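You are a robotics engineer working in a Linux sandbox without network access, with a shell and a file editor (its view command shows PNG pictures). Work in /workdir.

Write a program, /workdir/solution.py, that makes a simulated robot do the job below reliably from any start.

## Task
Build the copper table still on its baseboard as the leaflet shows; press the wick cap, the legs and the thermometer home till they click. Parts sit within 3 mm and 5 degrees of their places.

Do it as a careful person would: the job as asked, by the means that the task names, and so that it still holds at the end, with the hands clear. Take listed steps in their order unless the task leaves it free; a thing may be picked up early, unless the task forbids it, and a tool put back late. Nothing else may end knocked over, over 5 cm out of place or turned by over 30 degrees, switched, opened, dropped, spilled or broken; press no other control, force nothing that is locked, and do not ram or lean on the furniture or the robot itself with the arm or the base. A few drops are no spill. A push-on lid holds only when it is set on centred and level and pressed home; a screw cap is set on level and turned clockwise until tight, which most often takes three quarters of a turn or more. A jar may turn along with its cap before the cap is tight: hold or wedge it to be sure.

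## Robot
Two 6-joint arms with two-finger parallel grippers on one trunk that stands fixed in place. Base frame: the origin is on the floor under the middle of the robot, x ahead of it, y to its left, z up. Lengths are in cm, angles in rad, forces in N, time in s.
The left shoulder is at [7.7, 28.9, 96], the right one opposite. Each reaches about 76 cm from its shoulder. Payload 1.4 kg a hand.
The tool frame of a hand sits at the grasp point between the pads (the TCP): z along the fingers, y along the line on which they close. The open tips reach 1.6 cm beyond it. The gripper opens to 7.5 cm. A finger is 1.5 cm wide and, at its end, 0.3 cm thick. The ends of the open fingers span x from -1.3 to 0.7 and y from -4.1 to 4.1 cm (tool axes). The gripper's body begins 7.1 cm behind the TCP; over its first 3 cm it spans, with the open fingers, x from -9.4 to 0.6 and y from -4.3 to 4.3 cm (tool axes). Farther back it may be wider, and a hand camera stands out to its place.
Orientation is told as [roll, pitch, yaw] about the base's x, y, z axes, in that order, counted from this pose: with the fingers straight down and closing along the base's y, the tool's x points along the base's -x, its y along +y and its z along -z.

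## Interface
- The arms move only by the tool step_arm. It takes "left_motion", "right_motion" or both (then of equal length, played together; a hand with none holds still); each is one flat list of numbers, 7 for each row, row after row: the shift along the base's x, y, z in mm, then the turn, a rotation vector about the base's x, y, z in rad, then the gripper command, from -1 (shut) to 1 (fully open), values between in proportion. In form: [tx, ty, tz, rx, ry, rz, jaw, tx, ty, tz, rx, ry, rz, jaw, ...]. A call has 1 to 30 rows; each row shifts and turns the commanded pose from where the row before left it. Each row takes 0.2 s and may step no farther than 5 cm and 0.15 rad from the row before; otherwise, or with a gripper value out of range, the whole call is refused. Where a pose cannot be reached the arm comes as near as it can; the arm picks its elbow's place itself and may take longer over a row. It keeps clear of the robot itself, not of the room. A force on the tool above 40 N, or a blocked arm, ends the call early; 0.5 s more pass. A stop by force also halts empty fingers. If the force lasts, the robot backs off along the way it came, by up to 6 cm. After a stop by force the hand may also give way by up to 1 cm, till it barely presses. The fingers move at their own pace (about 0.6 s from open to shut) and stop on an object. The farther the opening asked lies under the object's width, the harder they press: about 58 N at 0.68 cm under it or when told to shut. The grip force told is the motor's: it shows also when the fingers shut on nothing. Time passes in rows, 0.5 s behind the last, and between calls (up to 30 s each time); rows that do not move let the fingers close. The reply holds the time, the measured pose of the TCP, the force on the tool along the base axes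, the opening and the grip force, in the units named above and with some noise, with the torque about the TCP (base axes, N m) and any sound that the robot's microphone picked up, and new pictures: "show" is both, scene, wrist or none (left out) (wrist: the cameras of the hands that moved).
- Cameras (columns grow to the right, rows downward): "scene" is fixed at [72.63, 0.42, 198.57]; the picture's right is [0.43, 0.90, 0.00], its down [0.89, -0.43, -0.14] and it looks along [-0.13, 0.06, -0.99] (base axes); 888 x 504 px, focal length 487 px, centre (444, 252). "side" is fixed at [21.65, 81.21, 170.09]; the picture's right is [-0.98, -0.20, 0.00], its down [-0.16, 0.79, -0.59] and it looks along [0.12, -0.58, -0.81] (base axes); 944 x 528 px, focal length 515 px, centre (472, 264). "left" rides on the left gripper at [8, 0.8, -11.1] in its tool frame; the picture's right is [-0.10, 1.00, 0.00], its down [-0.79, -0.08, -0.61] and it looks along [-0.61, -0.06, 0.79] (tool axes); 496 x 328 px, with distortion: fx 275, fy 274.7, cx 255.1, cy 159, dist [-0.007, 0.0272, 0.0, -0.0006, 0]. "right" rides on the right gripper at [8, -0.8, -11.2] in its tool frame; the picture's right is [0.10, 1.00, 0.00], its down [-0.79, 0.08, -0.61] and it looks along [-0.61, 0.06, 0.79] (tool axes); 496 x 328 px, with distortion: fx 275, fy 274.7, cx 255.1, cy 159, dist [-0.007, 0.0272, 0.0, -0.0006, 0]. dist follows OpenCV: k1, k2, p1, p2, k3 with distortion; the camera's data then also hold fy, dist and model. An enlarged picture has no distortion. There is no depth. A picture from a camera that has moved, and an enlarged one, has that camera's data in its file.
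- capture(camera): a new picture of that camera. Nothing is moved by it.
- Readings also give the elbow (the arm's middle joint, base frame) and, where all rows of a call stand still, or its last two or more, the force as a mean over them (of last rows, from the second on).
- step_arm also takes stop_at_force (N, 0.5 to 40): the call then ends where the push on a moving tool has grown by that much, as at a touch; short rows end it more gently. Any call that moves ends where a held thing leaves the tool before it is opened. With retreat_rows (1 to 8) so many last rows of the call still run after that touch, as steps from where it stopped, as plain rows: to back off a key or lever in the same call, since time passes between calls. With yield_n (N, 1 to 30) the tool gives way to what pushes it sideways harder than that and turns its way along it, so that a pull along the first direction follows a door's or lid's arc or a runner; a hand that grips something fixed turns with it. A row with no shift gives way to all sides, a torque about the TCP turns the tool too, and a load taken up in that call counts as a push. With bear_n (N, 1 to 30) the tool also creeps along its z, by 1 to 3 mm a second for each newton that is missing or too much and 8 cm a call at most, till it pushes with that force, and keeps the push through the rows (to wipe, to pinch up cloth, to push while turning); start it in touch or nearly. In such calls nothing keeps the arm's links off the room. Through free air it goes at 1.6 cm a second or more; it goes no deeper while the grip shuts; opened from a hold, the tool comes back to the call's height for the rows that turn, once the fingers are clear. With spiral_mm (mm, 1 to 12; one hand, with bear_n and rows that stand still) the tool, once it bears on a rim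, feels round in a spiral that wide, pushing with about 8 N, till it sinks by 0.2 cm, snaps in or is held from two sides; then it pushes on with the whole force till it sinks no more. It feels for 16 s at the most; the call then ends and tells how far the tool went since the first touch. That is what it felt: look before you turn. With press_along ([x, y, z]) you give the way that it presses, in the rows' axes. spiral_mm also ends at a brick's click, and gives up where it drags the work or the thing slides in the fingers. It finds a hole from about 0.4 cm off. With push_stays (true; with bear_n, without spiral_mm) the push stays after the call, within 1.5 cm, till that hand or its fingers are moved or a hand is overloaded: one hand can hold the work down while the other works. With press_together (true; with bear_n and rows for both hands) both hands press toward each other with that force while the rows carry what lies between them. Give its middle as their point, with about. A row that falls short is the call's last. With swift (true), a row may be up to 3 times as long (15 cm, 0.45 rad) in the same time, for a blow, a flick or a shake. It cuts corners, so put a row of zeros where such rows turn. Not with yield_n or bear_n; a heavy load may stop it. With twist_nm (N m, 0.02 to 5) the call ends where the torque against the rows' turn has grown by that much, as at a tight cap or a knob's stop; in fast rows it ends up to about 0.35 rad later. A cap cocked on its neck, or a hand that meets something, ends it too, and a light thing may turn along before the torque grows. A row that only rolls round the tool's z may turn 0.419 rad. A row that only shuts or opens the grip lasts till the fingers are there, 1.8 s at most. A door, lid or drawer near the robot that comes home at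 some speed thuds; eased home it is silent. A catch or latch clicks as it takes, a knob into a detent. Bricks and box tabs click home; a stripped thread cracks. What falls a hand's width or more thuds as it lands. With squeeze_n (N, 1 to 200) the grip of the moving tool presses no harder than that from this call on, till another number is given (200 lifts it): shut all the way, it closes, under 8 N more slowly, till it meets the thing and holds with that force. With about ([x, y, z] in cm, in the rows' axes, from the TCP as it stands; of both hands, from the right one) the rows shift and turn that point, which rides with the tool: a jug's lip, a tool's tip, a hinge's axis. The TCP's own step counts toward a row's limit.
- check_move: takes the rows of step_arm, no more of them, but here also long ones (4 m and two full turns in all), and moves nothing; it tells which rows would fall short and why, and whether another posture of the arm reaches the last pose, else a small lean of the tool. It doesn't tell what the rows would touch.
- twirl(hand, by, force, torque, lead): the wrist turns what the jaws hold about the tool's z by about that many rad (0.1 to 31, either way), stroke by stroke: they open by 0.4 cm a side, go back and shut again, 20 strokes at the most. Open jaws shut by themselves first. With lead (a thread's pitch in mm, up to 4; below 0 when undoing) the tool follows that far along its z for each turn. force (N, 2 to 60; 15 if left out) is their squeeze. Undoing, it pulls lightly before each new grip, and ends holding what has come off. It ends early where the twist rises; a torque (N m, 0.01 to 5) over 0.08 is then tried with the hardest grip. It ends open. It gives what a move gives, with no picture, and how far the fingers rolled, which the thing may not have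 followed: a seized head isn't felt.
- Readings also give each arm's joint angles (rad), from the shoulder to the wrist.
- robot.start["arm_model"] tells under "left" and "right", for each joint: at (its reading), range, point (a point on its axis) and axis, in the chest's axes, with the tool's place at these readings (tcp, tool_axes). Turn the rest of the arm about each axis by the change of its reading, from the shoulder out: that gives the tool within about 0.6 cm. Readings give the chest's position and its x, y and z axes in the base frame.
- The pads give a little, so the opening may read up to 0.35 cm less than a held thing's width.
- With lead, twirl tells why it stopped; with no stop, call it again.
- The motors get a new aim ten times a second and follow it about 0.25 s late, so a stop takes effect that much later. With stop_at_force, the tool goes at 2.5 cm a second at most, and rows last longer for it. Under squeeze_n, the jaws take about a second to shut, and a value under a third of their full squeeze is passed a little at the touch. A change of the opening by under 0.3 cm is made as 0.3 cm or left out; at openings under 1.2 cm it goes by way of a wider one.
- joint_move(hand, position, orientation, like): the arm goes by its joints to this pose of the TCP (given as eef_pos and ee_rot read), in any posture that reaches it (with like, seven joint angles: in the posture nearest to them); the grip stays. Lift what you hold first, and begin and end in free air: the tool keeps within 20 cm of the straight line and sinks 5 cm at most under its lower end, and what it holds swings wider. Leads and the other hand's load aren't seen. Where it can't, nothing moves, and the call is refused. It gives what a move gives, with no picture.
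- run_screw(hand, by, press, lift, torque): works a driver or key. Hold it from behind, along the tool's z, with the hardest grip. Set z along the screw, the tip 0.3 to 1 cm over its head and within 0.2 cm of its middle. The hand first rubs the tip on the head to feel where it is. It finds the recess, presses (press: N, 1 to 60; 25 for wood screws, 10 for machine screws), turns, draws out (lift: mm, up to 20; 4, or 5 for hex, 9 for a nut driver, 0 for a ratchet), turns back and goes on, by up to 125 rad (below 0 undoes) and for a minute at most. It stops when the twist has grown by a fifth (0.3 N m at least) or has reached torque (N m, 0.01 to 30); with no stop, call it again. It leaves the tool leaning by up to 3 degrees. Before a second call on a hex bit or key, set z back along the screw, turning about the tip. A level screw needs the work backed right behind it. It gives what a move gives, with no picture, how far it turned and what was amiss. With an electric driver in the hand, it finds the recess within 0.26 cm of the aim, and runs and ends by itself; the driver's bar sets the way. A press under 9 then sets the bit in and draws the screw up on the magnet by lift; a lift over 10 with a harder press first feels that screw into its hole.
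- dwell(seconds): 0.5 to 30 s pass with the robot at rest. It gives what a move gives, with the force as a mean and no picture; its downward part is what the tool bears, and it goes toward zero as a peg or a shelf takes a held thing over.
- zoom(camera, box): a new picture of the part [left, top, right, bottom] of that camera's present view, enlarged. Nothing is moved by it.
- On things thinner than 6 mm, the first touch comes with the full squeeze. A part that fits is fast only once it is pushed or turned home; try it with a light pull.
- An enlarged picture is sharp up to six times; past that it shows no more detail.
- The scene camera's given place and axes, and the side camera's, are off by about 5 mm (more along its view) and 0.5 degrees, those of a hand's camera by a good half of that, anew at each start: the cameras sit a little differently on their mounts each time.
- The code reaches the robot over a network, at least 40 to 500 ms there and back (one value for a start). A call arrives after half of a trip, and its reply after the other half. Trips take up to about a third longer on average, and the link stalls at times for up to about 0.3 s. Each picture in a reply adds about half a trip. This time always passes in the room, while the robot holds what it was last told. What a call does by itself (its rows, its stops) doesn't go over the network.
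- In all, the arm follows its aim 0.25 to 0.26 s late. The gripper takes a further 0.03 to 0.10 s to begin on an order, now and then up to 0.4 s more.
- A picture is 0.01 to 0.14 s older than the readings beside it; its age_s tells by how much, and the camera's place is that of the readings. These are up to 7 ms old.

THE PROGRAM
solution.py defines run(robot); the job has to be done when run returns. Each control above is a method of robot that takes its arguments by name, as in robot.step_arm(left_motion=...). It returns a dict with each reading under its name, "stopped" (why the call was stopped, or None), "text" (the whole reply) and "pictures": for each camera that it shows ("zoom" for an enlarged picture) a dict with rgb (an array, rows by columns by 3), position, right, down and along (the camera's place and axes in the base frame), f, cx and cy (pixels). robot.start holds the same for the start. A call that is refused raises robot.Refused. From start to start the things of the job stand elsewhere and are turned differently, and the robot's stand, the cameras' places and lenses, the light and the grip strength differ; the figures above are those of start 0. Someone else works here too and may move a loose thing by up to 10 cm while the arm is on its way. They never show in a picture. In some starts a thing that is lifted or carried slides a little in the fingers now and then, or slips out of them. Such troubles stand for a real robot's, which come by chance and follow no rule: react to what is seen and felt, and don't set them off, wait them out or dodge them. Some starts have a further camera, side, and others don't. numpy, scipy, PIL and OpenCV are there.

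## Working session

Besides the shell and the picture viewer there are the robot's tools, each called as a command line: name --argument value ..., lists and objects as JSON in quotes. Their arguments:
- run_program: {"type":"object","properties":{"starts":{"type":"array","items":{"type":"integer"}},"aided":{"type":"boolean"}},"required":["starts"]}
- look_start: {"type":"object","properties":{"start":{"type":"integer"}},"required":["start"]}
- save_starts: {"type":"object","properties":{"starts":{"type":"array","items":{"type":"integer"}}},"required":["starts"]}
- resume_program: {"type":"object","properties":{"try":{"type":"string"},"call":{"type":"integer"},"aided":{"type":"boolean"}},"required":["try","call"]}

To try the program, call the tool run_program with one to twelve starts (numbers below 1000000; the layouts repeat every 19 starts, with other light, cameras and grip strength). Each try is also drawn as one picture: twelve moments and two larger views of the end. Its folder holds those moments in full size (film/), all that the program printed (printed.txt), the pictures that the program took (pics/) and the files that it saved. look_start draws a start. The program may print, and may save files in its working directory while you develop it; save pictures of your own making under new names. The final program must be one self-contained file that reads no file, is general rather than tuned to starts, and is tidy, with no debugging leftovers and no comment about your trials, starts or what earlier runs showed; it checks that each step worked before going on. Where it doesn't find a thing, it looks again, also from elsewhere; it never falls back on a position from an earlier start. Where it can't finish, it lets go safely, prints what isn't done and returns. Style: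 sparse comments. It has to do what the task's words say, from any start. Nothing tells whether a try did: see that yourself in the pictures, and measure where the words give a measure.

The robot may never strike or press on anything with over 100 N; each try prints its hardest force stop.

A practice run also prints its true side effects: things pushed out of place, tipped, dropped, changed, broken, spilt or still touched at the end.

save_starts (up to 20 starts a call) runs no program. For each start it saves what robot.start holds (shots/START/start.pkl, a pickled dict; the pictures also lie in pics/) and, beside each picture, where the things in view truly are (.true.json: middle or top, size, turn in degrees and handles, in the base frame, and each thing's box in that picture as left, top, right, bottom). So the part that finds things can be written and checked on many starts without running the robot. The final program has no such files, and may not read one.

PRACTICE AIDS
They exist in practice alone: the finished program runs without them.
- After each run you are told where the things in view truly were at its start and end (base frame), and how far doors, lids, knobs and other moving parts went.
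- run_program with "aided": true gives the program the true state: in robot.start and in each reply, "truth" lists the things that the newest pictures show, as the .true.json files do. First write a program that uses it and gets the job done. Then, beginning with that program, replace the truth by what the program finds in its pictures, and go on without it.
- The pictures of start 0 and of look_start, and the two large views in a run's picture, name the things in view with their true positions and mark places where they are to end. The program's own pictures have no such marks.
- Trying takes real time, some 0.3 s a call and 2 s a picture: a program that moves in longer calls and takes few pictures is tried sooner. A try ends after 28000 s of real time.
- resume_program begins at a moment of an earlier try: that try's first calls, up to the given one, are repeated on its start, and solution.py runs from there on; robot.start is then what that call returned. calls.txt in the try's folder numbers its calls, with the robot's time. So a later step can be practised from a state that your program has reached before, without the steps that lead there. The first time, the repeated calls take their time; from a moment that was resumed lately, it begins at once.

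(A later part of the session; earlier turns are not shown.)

View /workdir/pics/m.jpg

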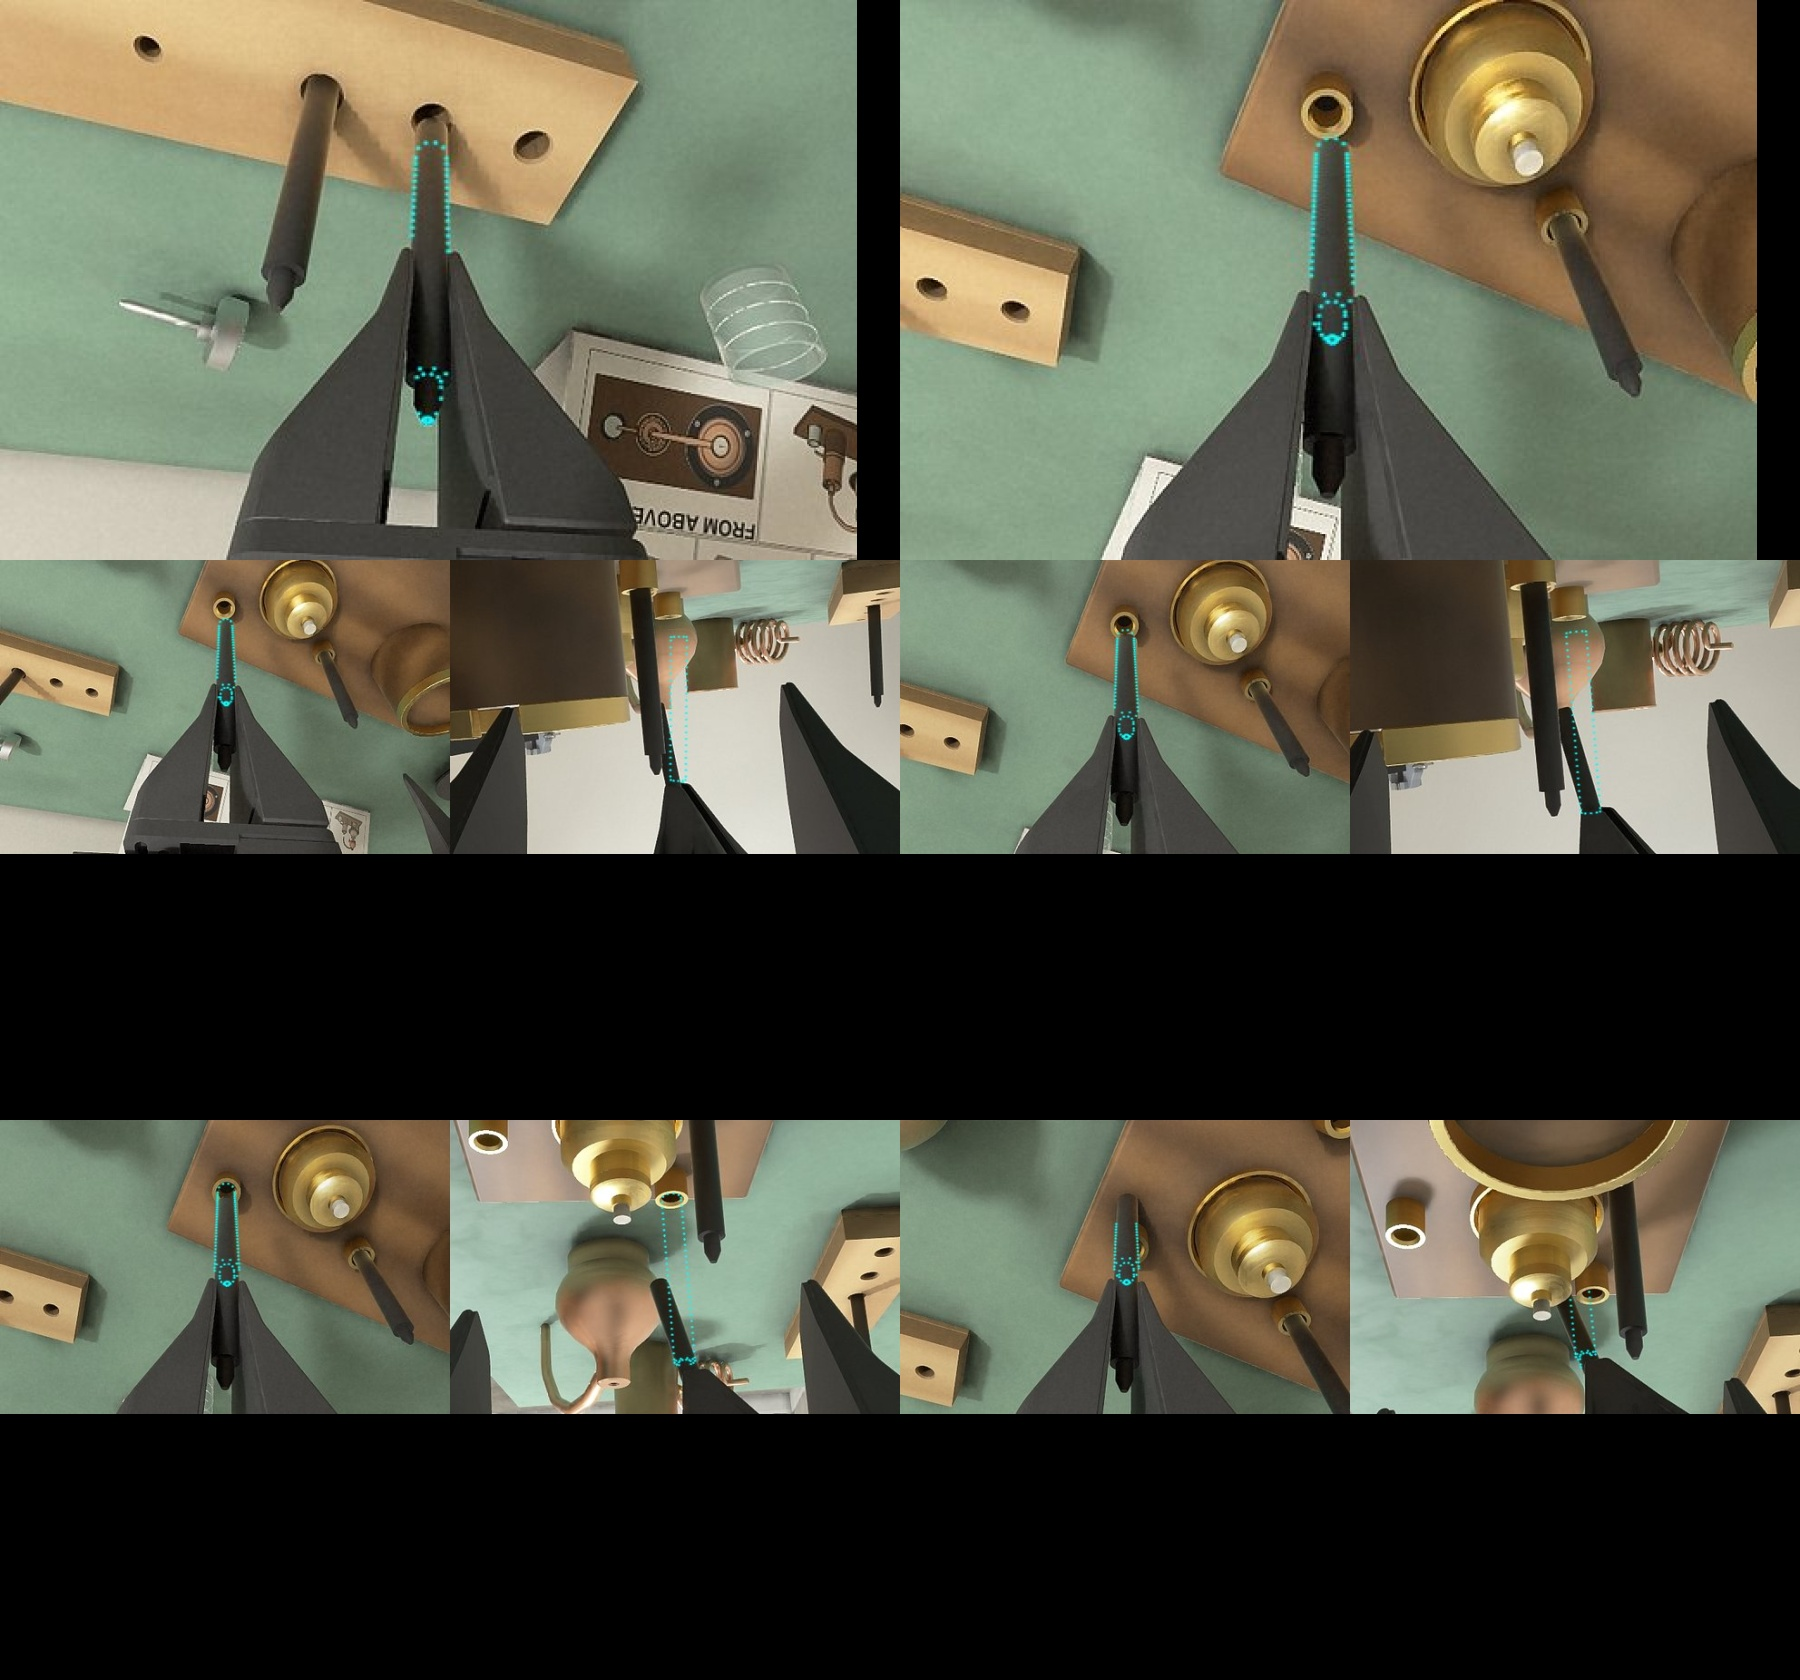

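```bash
cd /workdir && wc -l src/*.py && cat src/k_job.py
```

```text
    80 src/a_math.py
   181 src/b_shapes.py
    66 src/c_parts.py
   206 src/d_view.py
    68 src/e_kin.py
   236 src/f_arm.py
   159 src/g_room.py
   114 src/h_plan.py
   231 src/h_survey.py
   248 src/i_cell.py
   437 src/k_job.py
  2026 total

# ---------------------------------------------------------------- the job

class Job(Cell):
    def __init__(self, robot):
        super().__init__(robot)
        self.parts, self.sockets = [body for kind in KIT for body in self.things if body.kind == kind], {}

    def goal(self, part):
        kit = KIT[part.kind]
        T = pose(apply(self.named(kit.on).T, kit.at), self.board.T[:3, :3]) @ pose([*self.sockets.get(part, (0, 0)), 0])
        funnel = self.named("coil")
        if part.kind == "head" and self.board.bears(funnel):
            T = shifted(T, (self.named("sieve").centre - T[:3, 3]) * [0.5, 0.5, 0])
            T = T @ spin(np.clip(heading(apply(inv(T) @ funnel.T, 9 * EZ)), -2 * DEG, 2 * DEG))
        return T

    def home(self, part):
        kit = KIT[part.kind]
        if not (part.sure and part.parent is self.named(kit.on)):
            return False
        if kit.click:
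            return part.clicked
        off = inv(self.goal(part)) @ part.T
        turn = 0 if kit.turns == 36 else wrap(heading(off[:, 0]), 2 * np.pi / kit.turns)
        return norm(off[:3, 3]) < 0.3 and off[2, 2] > np.cos(4.5 * DEG) and abs(turn) < 4.5 * DEG

    @contextlib.contextmanager
    def foreseen(self, part):
        """For a while, things stand as they will when a part's turn has come."""
        before = [(p, p.parent, p.local) for p in self.parts[:self.parts.index(part)] if not self.board.bears(p)]
        for p, _, _ in before:
            p.put(self.goal(p), self.named(KIT[p.kind].on))
        yield self.goal(part)
        for p, parent, local in before:
            p.parent, p.local = parent, local

    def demands(self, part, T):
        """How far a part has to rise to come free of a place, and how hard it is pressed there."""
        kit = KIT[part.kind]
        seated = norm((T - self.goal(part))[:2, 3]) < 1.5
        return (kit.gates[0] + 1.5, kit.click) if seated else (3, 0)

    def options(self, T, held, room, wanted=(True, True), push=0):
        G, widths, _ = held
        return np.array([effort(arm, room, T @ G, opening(widths)[:, None], w, push) for arm, w in zip(self.arms, wanted)])

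    def room(self, part, T):
        return Room(solids(self.besides(part)) + [(part.shape, T)])

    def choose(self, part, start, goal):
        """The cost, arm, hold and width that take a part from one pose to another."""
        G, widths, costs = held = holds_between(part, start, goal)
        here, there, turns, (rise, push) = self.room(part, start), self.room(part, goal), KIT[part.kind].turns, self.demands(part, goal)
        pick = self.options(start, held, here, np.isfinite(best_turn(self.options(goal, held, None), turns)))
        put = self.options(goal, held, there, np.isfinite(best_turn(pick, turns)), push)
        for _ in range(60):
            total = pick + best_turn(put, turns) + costs[:, None]
            a, h, t = np.unravel_index(np.argmin(total), total.shape)
            if np.isinf(total[a, h, t]):
                break
            same = np.arange(t, t + 36, 36 // turns) % 36
            u, arm, width = same[np.argmin(put[a, h, same])], self.arms[a], opening(widths[h])
            if way_out(arm, here, start @ G[h, t], width, self.demands(part, start)[0]) is None:
                pick[a, h, t] = np.inf
            elif way_out(arm, there, goal @ G[h, u], width, rise) is None:
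                put[a, h, u] = np.inf
            else:
                return Plan(total[a, h, t], arm, G[h, t], widths[h])
        return NO_PLAN

    def free_places(self, part, flat):
        """Poses in which a part can be set down between the other things, and how cramped each is."""
        yaws = [0] if KIT[part.kind].turns == 36 and flat[2, 2] > 0.95 else np.arange(12) * 30 * DEG
        if part.kind == "ring" and self.named("rest").sure and flat[2, 3] > TABLE + 1.5:
            return shifted(self.named("rest").T, 1.8 * EZ) @ spin(yaws), 0 * yaws
        others = np.concatenate([apply(b.T, b.shape.points) for b in self.besides(part)])[:, :2]
        radius = norm(apply(flat, part.shape.points)[:, :2], axis=1).max()
        spots = np.reshape(np.mgrid[20:75:3.0, -55:56:3.0], (2, -1)).T
        clear = np.where(within(self.corners, spots, -radius - 3), cKDTree(others).query(spots)[0] - radius, 0)
        spots, clear = spots[clear > 1.5], clear[clear > 1.5]
        places = np.array([pose([*p, 0]) @ spin(yaw) @ flat for p in spots for yaw in yaws]).reshape(-1, 4, 4)
        return places, np.repeat(0.25 * np.maximum(5 - clear, 0), len(yaws))

    def detour(self, part, flat, goal):
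        """The best way to a goal with a new grip on the table between: its cost, the first plan and that place."""
        G, _, costs = held = holds_between(part, part.T, flat)
        places, rough = self.free_places(part, flat)
        with self.foreseen(part):
            last = self.options(goal, held, self.room(part, goal), push=self.demands(part, goal)[1])
        upright = (np.abs((flat @ G)[..., 2, 1]) < 0.1) & ((flat @ G)[..., 2, 2] < -0.5)
        for end in self.options(part.T, held, self.room(part, part.T)), last:
            known = np.where(upright, best_turn(end, KIT[part.kind].turns) + costs[:, None], np.inf)
            least = np.full(len(places), np.inf)
            for arm, cost in zip(self.arms, known):
                ok = np.isfinite(cost)
                for hold, c in list(zip(G[ok], cost[ok]))[::ok.sum() // 150 + 1]:
                    least = np.minimum(least, c + effort(arm, None, places @ hold, 0))
            rough = rough + least
        best = (np.inf, NO_PLAN, None)
        for _ in range(12):
            if not np.isfinite(rough).any() or rough.min() + 0.5 > best[0]:
                break
            T = places[np.argmin(rough)]
            rough = rough + 1.5 * (norm(places[:, :3, 3] - T[:3, 3], axis=1) < 7) * (places[:, :3, 2] @ T[:3, 2] > 0.8)
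            first = self.choose(part, part.T, T)
            if first.arm:
                with self.foreseen(part):
                    best = min(best, (first.cost + self.choose(part, T, goal).cost, first, T), key=lambda way: way[0])
        return best

    def next_move(self, part):
        """The plan for a part, and the place on the table where it is to be gripped anew, if it needs one."""
        goal, flats = self.goal(part), as_set_down(part.kind)
        plan = self.choose(part, part.T, goal)
        if plan.cost < 3.5:
            return plan, None
        places, cramped = self.free_places(part, flats[0])
        handy = places[np.argsort(cramped + 0.1 * norm(np.abs(places[:, :2, 3]) - [38, 22], axis=1))[:1]]
        for end, flat in [(goal, flat) for flat in flats] + [(end, flat) for end in handy for flat in flats[1:]]:
            cost, first, place = self.detour(part, flat, end)
            if cost + 0.5 < plan.cost:
                return first, place
            if plan.arm:
                return plan, None
        raise Mishap("neither hand can bring the %s to its place" % part.kind)

    def spot(self, arm, part, shift, turn):
        """Measures a part that stands or lies with a hand's camera."""
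        view = arm.look(part.centre, part.shape.radius + 2 * shift + 0.5)
        F = pose(part.centre)
        fit = seek([view], [(part.shape, inv(F) @ part.T)], F, doubt_at_rest(part.T, shift, turn), self.hiding(arm, part))
        if fit.score < CLEAR * part.faint:
            part.sure = False
            raise Mishap("the %s is not where it was" % part.kind)
        part.put(fit.T @ inv(F) @ part.T)

    def take(self, part, plan):
        (arm, G, width), rise = plan[1:], self.demands(part, part.T)[0]
        back = way_out(arm, self.room(part, part.T), part.T @ G, opening(width), rise)
        arm.jaw = opening(width)
        self.travel(arm, arm.solve(shifted(part.T @ G, back))[0])
        self.spot(arm, part, 0.5, 3)
        arm.reach(shifted(part.T @ G, back), 0.3, 1)
        arm.reach(part.T @ G, 0.2, 2)
        self.spot(arm, part, 0.15, 1)
        arm.reach(part.T @ G, 0.12, 5)
        if norm(gap(arm.T, part.T @ G)[:3]) > 0.6:
            raise Mishap("the %s hand does not get to the %s" % (arm.name, part.kind))
        ground = apply(part.T, part.shape.cloud)[:, 2].min() if part.kind == "leg" else TABLE
        if balls(arm, arm.q, width)[:, 2].min() < ground + 0.5:
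            arm.lower(0.3, 0.15)
        arm.grip(0, squeeze_n=KIT[part.kind].squeeze)
        if abs(arm.width + 0.12 - width) > min(0.45, 0.5 * width):
            part.sure = False
            arm.grip(opening(width))
            raise Mishap("the fingers have not closed on the %s" % part.kind)
        held = inv(arm.T) @ part.T
        held = shifted(held, -EY * apply(held @ G, PAD)[1])
        if part.kind == "leg":
            pinch = apply(held, apply(G, PAD) * EZ) * [1, 0, 1]
            held = pose(pinch, rot(swing(held[:3, 2], held[:3, 2] * [1, 0, 1]))) @ shifted(held, -pinch)
        part.parent, part.local, part.width = arm, held, arm.width
        arm.load, arm.refuge = part, None
        arm.reach(shifted(arm.T, rise * EZ), 0.6, 2)
        self.gauge(arm, [arm.look(part.centre, part.shape.radius + 2)], 0.25, 4)

    def gauge(self, arm, views, shift, turn):
        """Measures how a part sits in the fingers; tells whether it is seen there."""
        part, F, wide = arm.load, arm.T @ pose(PAD), turn >= 3
        prior = belief([shift, min(shift, 0.1), shift], [min(turn / 2, 2), turn, min(turn / 2, 2)], F[:3, :3])
        hiding = solids(self.besides(part)) + screens(arm, len(views) == 1)
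        if part.kind == "cooler" and wide:
            part.put(respun(views, part, hiding), arm)
        group = [(part.shape, inv(F) @ part.T)]
        fit = seek(views, group, F, prior, hiding, list(F @ pose(R=rot(np.outer(np.arange(-4, 5) / 2 * turn * DEG, EY)))) if turn > 5 else None)
        if wide and (fit.score < 0.45 or part.kind == "leg"):
            down, most = unit(-F[2, :3] * [1, 0, 1]), 70 if fit.score < 0.45 else 7
            slid = [F @ pose(R=rot(a * DEG * EY)) @ pose(d * down) for a in range(-most, most + 1, 7) for d in np.arange(-0.5, 3.1, 0.5)]
            rivals = [seek(views, group, T, prior, hiding) for T in likeliest(views[0], group, slid, hiding, 0.7, 5)]
            fit = max([fit, *rivals], key=lambda rival: merit(rival) + 3 * (rival is fit))
        seen = fit.score > 0.24 * part.faint
        if seen:
            part.put(fit.T @ inv(F) @ part.T, arm)
        return seen

    def measure(self, arm, watcher, goal, wide=False):
        """The shift and turn that would take the part in the hand to the goal."""
        part = arm.load
        focus, radius = part.centre - EZ, part.shape.radius + (4 if wide else 2)
        own, across = (self.register(camera, focus, radius) for camera in (arm, watcher))
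        views, both, slide = [across], own.tied and across.tied, (0.3, 3) if wide else (0.15, 1.5)
        if not both:
            seen = self.gauge(arm, [own], *slide)
            views += [self.register(camera, focus, radius + 2) for camera in self.fixed if camera is not watcher]
        if not any(view.tied for view in (own, *views)):
            raise Mishap("the still is not where it was")
        # The hand's own camera tells little along its line of sight.
        F = pose(part.centre)
        prior = belief([0.03, 0.03, 0.25], 0.2, rot(swing(EZ, part.centre - own.eye))) if own.tied else belief(0.25, 0.7)
        move = seek([v for v in views if v.tied], [(part.shape, inv(F) @ part.T)], F, prior, self.hiding(watcher, part)).T @ inv(F)
        arm.drift, own.T = move @ arm.drift, move @ own.T
        if both:
            seen = self.gauge(arm, [own, across], *slide)
        if not seen:
            raise Mishap("the %s is not seen in the fingers" % part.kind)
        return gap(part.T, goal)

    def aim(self, arm, goal):
        """The goal, turned to suit the arm that holds the part, and the way out for its fingers, if there are any."""
        part = arm.load
        goals, (rise, push) = goal @ TURNS[::36 // KIT[part.kind].turns], self.demands(part, goal)
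        room, width = self.room(part, goal), opening(arm.width)
        cost = effort(arm, room, goals @ inv(part.local), width, push=push)
        for i in np.argsort(cost)[:np.isfinite(cost).sum()]:
            back = way_out(arm, room, goals[i] @ inv(part.local), width, rise)
            if back is not None:
                return goals[i], back

    def carry(self, arm, goal):
        """Brings the part in the hand over a place, allowing for any slide on the way."""
        part = arm.load
        for _ in range(3):
            aimed, held = self.aim(arm, goal), part.local
            if not aimed:
                raise Mishap("the %s cannot be set in as it is held" % part.kind)
            turned, back = aimed
            self.travel(arm, arm.solve(shifted(turned, self.demands(part, goal)[0] * EZ) @ inv(held))[0])
            self.gauge(arm, [arm.look(part.centre, part.shape.radius + 2)], 0.4, 8)
            if norm(gap(held, part.local) * [1, 1, 1, 8, 8, 8]) < 0.6:
                break
        return turned, back

    def post(self, arm, goal):
        """Brings the other hand's camera to where it sees the part and its seat from the side."""
        part, watcher, (rise, push) = arm.load, self.other(arm), self.demands(arm.load, goal)
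        T, placed = goal @ inv(part.local), shifted(goal, KIT[part.kind].gates[0] * EZ)
        q, focus = arm.solve(T)[0], placed[:3, 3] + 0.5 * EZ
        postures, eyes = vantages(watcher, Room(solids(self.besides()), arm, q), focus, (24, 31, 39, 48))
        for busy in *arm.solve(shifted(T, np.array([rise * EZ, -4.5 * T[:3, 2]])))[0], arm.pressing(q, push):
            ok = Room([], arm, busy).gaps(watcher, postures, watcher.jaw).min(-1) > 1.5
            postures, eyes = postures[ok], eyes[ok]
        hiding = solids(self.besides(part)) + screens(arm, False, arm.solve(placed @ inv(part.local))[0])
        own = unit(focus - (T @ arm.mount)[:3, 3])
        return watcher if self.watch(watcher, postures, eyes, part, placed, focus, own, hiding) else self.fixed[-1]

    def enter(self, arm, watcher, goal):
        """Lines the part up as it glides down to each opening, and lowers it; tells whether it went into the last."""
        part, kit = arm.load, KIT[arm.load.kind]
        for gate in kit.gates:
            high = (part.T - goal)[2, 3] - gate
            if high > 1.3 and not arm.lower(high - 1, 0.7):
                return False
            for i, hover in enumerate((0.6, 0.4, 0.3, 0.25, 0.25, 0.25)):
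                arm.trim(shifted(goal, (gate + hover) * EZ) @ inv(part.local), part.local[:3, 3])
                d = self.measure(arm, watcher, goal)
                if norm(d[:2]) < kit.play * (0.7 + 0.15 * i) and norm(d[3:5 + (kit.turns < 36)]) < 1.2 * DEG:
                    break
            if norm(d[:2]) > 0.3:
                return False
        arm.lower((part.T - goal)[2, 3], 0.4)
        for _ in range(2):
            d = self.measure(arm, watcher, goal)
            if -d[2] < kit.gates[-1] - 0.25:
                return norm(d[:2]) < 0.4
            arm.bear(arm.T, 3)
        return False

    def press(self, arm, watcher, goal, sway):
        """Bears on the part, in ever firmer strokes if it is one that clicks; tells whether it is home."""
        part, click, heard = arm.load, KIT[arm.load.kind].click, self.link.clicks
        T = shifted(goal, (part.T - goal)[:3, 3] * [1, 1, 0.5]) @ inv(part.local)
        with contextlib.suppress(Mishap):
            arm.bear(T, 3)
            for force in range(click - 4, 31, 5) if click else ():
                T = shifted(T, EZ * (arm.T - T)[2, 3] / 2)
                if self.link.clicks > heard or not arm.stroke(T, force, sway):
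                    break
            arm.bear(arm.T, 0)
            arm.relax()
        if click and self.link.clicks > heard:
            part.put(goal, arm)
            return True
        return -self.measure(arm, watcher, goal)[2] < (0.05 if click else min(0.55 * KIT[part.kind].gates[-1], 0.5))

    def release(self, arm, back, parent=None):
        part, width = arm.load, opening(arm.width)
        arm.line(arm.T)
        part.put(part.T, parent)
        part.clarity, arm.load, arm.refuge = 0, None, shifted(arm.T, back)
        arm.grip(width)
        arm.reach(arm.refuge, 0.6, 1)

    def set_down(self, arm, place):
        part = arm.load
        place, back = self.carry(arm, place)
        arm.reach(shifted(place, 3 * EZ) @ inv(part.local), 0.2, 2)
        arm.lower(3.6, 0.4)
        self.release(arm, back)
        part.put(grounded(part.shape, shifted(place, (part.T - place)[:3, 3] * [1, 1, 0]), 1.2))
        self.spot(arm, part, 0.4, 4)

    def put_aside(self, arm):
        """Sets the part in the hand down wherever its hold allows, if need be from a finger's width up."""
        part, ways = arm.load, []
        flats = as_set_down(part.kind)
        for flat in flats + [shifted(flat, EZ) for flat in flats] + [resting(part.kind, part.T[:3, :3])]:
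            places, cost = self.free_places(part, flat)
            cost = cost + effort(arm, None, places[:, None] @ TURNS[::max(3, 36 // KIT[part.kind].turns)] @ inv(part.local), 0).min(1)
            cost = cost + norm(places[:, :3, 3] - self.board.centre, axis=1) / 40
            for place in places[np.argsort(cost)[:np.isfinite(cost).sum()]][:60:3]:
                if len(ways) < 6 and self.aim(arm, place):
                    with self.foreseen(part) as goal:
                        ways.append((self.choose(part, place, goal).cost, place))
            if ways:
                return self.set_down(arm, min(ways, key=lambda way: way[0])[1])
        raise Mishap("there is no place to set the %s down" % part.kind)

    def shift(self, part, plan, place):
        self.take(part, plan)
        self.set_down(plan.arm, place)
        self.park()

    def prepare(self, part):
        """Moves a part now if the still, once it is built up, would be in the way."""
        flat = as_set_down(part.kind)[0]
        with self.foreseen(part) as goal:
            later = self.choose(part, part.T, goal).cost
            later = min(later, self.detour(part, flat, goal)[0]) if later > 3.5 else later
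        if later > 3.5:
            cost, plan, place = self.detour(part, flat, goal)
            if cost + 1 < later:
                self.shift(part, plan, place)

    def fetch(self, part):
        """Takes a part in a hold that suits its seat, by way of other places on the table if need be."""
        for _ in range(4):
            plan, place = self.next_move(part)
            if place is None:
                return self.take(part, plan)
            self.shift(part, plan, place)
        raise Mishap("the %s does not come to lie handily" % part.kind)

    def seat(self, arm):
        part, kit = arm.load, KIT[arm.load.kind]
        goal, back = self.carry(arm, self.goal(part))
        for attempt in range(4):
            if attempt % 2 == 0:
                watcher = self.post(arm, goal)
            if norm(self.measure(arm, watcher, goal, True)[3:]) > 14 * DEG:
                raise Mishap("the %s has turned in the fingers" % part.kind)
            arm.reach(shifted(goal, (kit.gates[0] + 1) * EZ) @ inv(part.local), 0.2, 2)
            if self.enter(arm, watcher, goal) and any(self.press(arm, watcher, goal, sway) for sway in SWAYS.get(part.kind, [0])):
                break
            arm.line(shifted(arm.T, (kit.gates[0] + 1.3 - (part.T - goal)[2, 3]) * EZ))
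            self.other(arm).shunned.append(self.other(arm).q)
        else:
            raise Mishap("the %s does not go in" % part.kind)
        part.clicked, arm.shunned, self.other(arm).shunned = kit.click > 0, [], []
        self.release(arm, back, self.named(kit.on))
        views = [self.register(camera, part.centre, part.shape.radius + 2, part) for camera in self.arms + self.fixed]
        F = pose(part.centre)
        fit = seek([v for v in views if v.tied], [(part.shape, inv(F) @ part.T)], F, belief(0.2, 2), solids(self.besides(part)) + screens(arm, True))
        part.sure = fit.score > 0.25 * part.faint
        if part.sure:
            part.put(fit.T @ inv(F) @ part.T, part.parent)
        self.park(self.other(arm), arm)
        return gap(goal, part.T)

    def recover(self):
        """Gets both hands clear after a mishap, and notes a part that has left the fingers."""
        for arm in self.arms:
            part = arm.load
            with contextlib.suppress(Mishap):
                arm.relax()
            if np.abs(PARK[arm.name] - arm.q).max() > 0.15:
                arm.shunned.append(arm.q)
                with contextlib.suppress(Mishap):
                    arm.reach(shifted(arm.T, 2.5 * EZ) if arm.refuge is None else arm.refuge, 0.6, 1)
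            if part and arm.width < part.width - min(0.6, 0.6 * part.width):
                part.put(shifted(as_set_down(part.kind)[0], part.centre * [1, 1, 0]))
                part.sure, arm.load, arm.jaw = False, None, OPEN
            arm.refuge = None

    def advance(self, part, failures):
        """One try at the next step."""
        for body in self.board, part:
            if body.local is None or self.calibrated and not body.sure:
                raise Mishap("the %s is not to be found" % body.kind)
        if not self.calibrated:
            self.calibrate()
            far_first = sorted(THIRDS, key=lambda p: -apply(self.board.T, [*p, 0])[0])
            self.sockets = dict(zip((p for p in self.parts if p.kind == "leg"), far_first))
            return
        for arm in self.arms:
            if arm.load and (arm.load is not part or failures % 2 == 0 or not self.aim(arm, self.goal(part))):
                self.put_aside(arm)
                self.park()
        if any(part.bears(p) and not p.clicked for p in self.parts if p is not part):
            raise Mishap("the %s has shifted under the parts on it" % part.kind)
        if not isinstance(part.parent, Arm):
            if failures < 4 and part.kind in ("burner", "ring") and all(p.sure for p in self.parts):
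                for later in self.parts[self.parts.index(part) + 1:]:
                    self.prepare(later)
            self.fetch(part)
        self.seat(part.parent)

    def build(self):
        """Works through the steps; gives the parts that are not in place."""
        tries = collections.Counter()
        while True:
            part = next((part for part in self.parts if not self.home(part)), self.board)
            tries[part] += 1
            if tries[part] > 8:
                break
            try:
                self.park()
                self.glance()
                self.search()
                part = next((part for part in self.parts if not self.home(part)), None)
                if part is None:
                    return []
                self.advance(part, tries[part] - 1)
            except Mishap as mishap:
                print("Trying again, as %s." % mishap)
                self.recover()
        for arm in self.arms:
            with contextlib.suppress(Mishap):
                if arm.load:
                    self.put_aside(arm)
                self.park(arm)
        return [part for part in self.parts if not self.home(part)]


def run(robot):
    left = Job(robot).build()
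    print("Not in place: %s." % ", ".join(part.kind for part in left) if left else "The still is built.")
```

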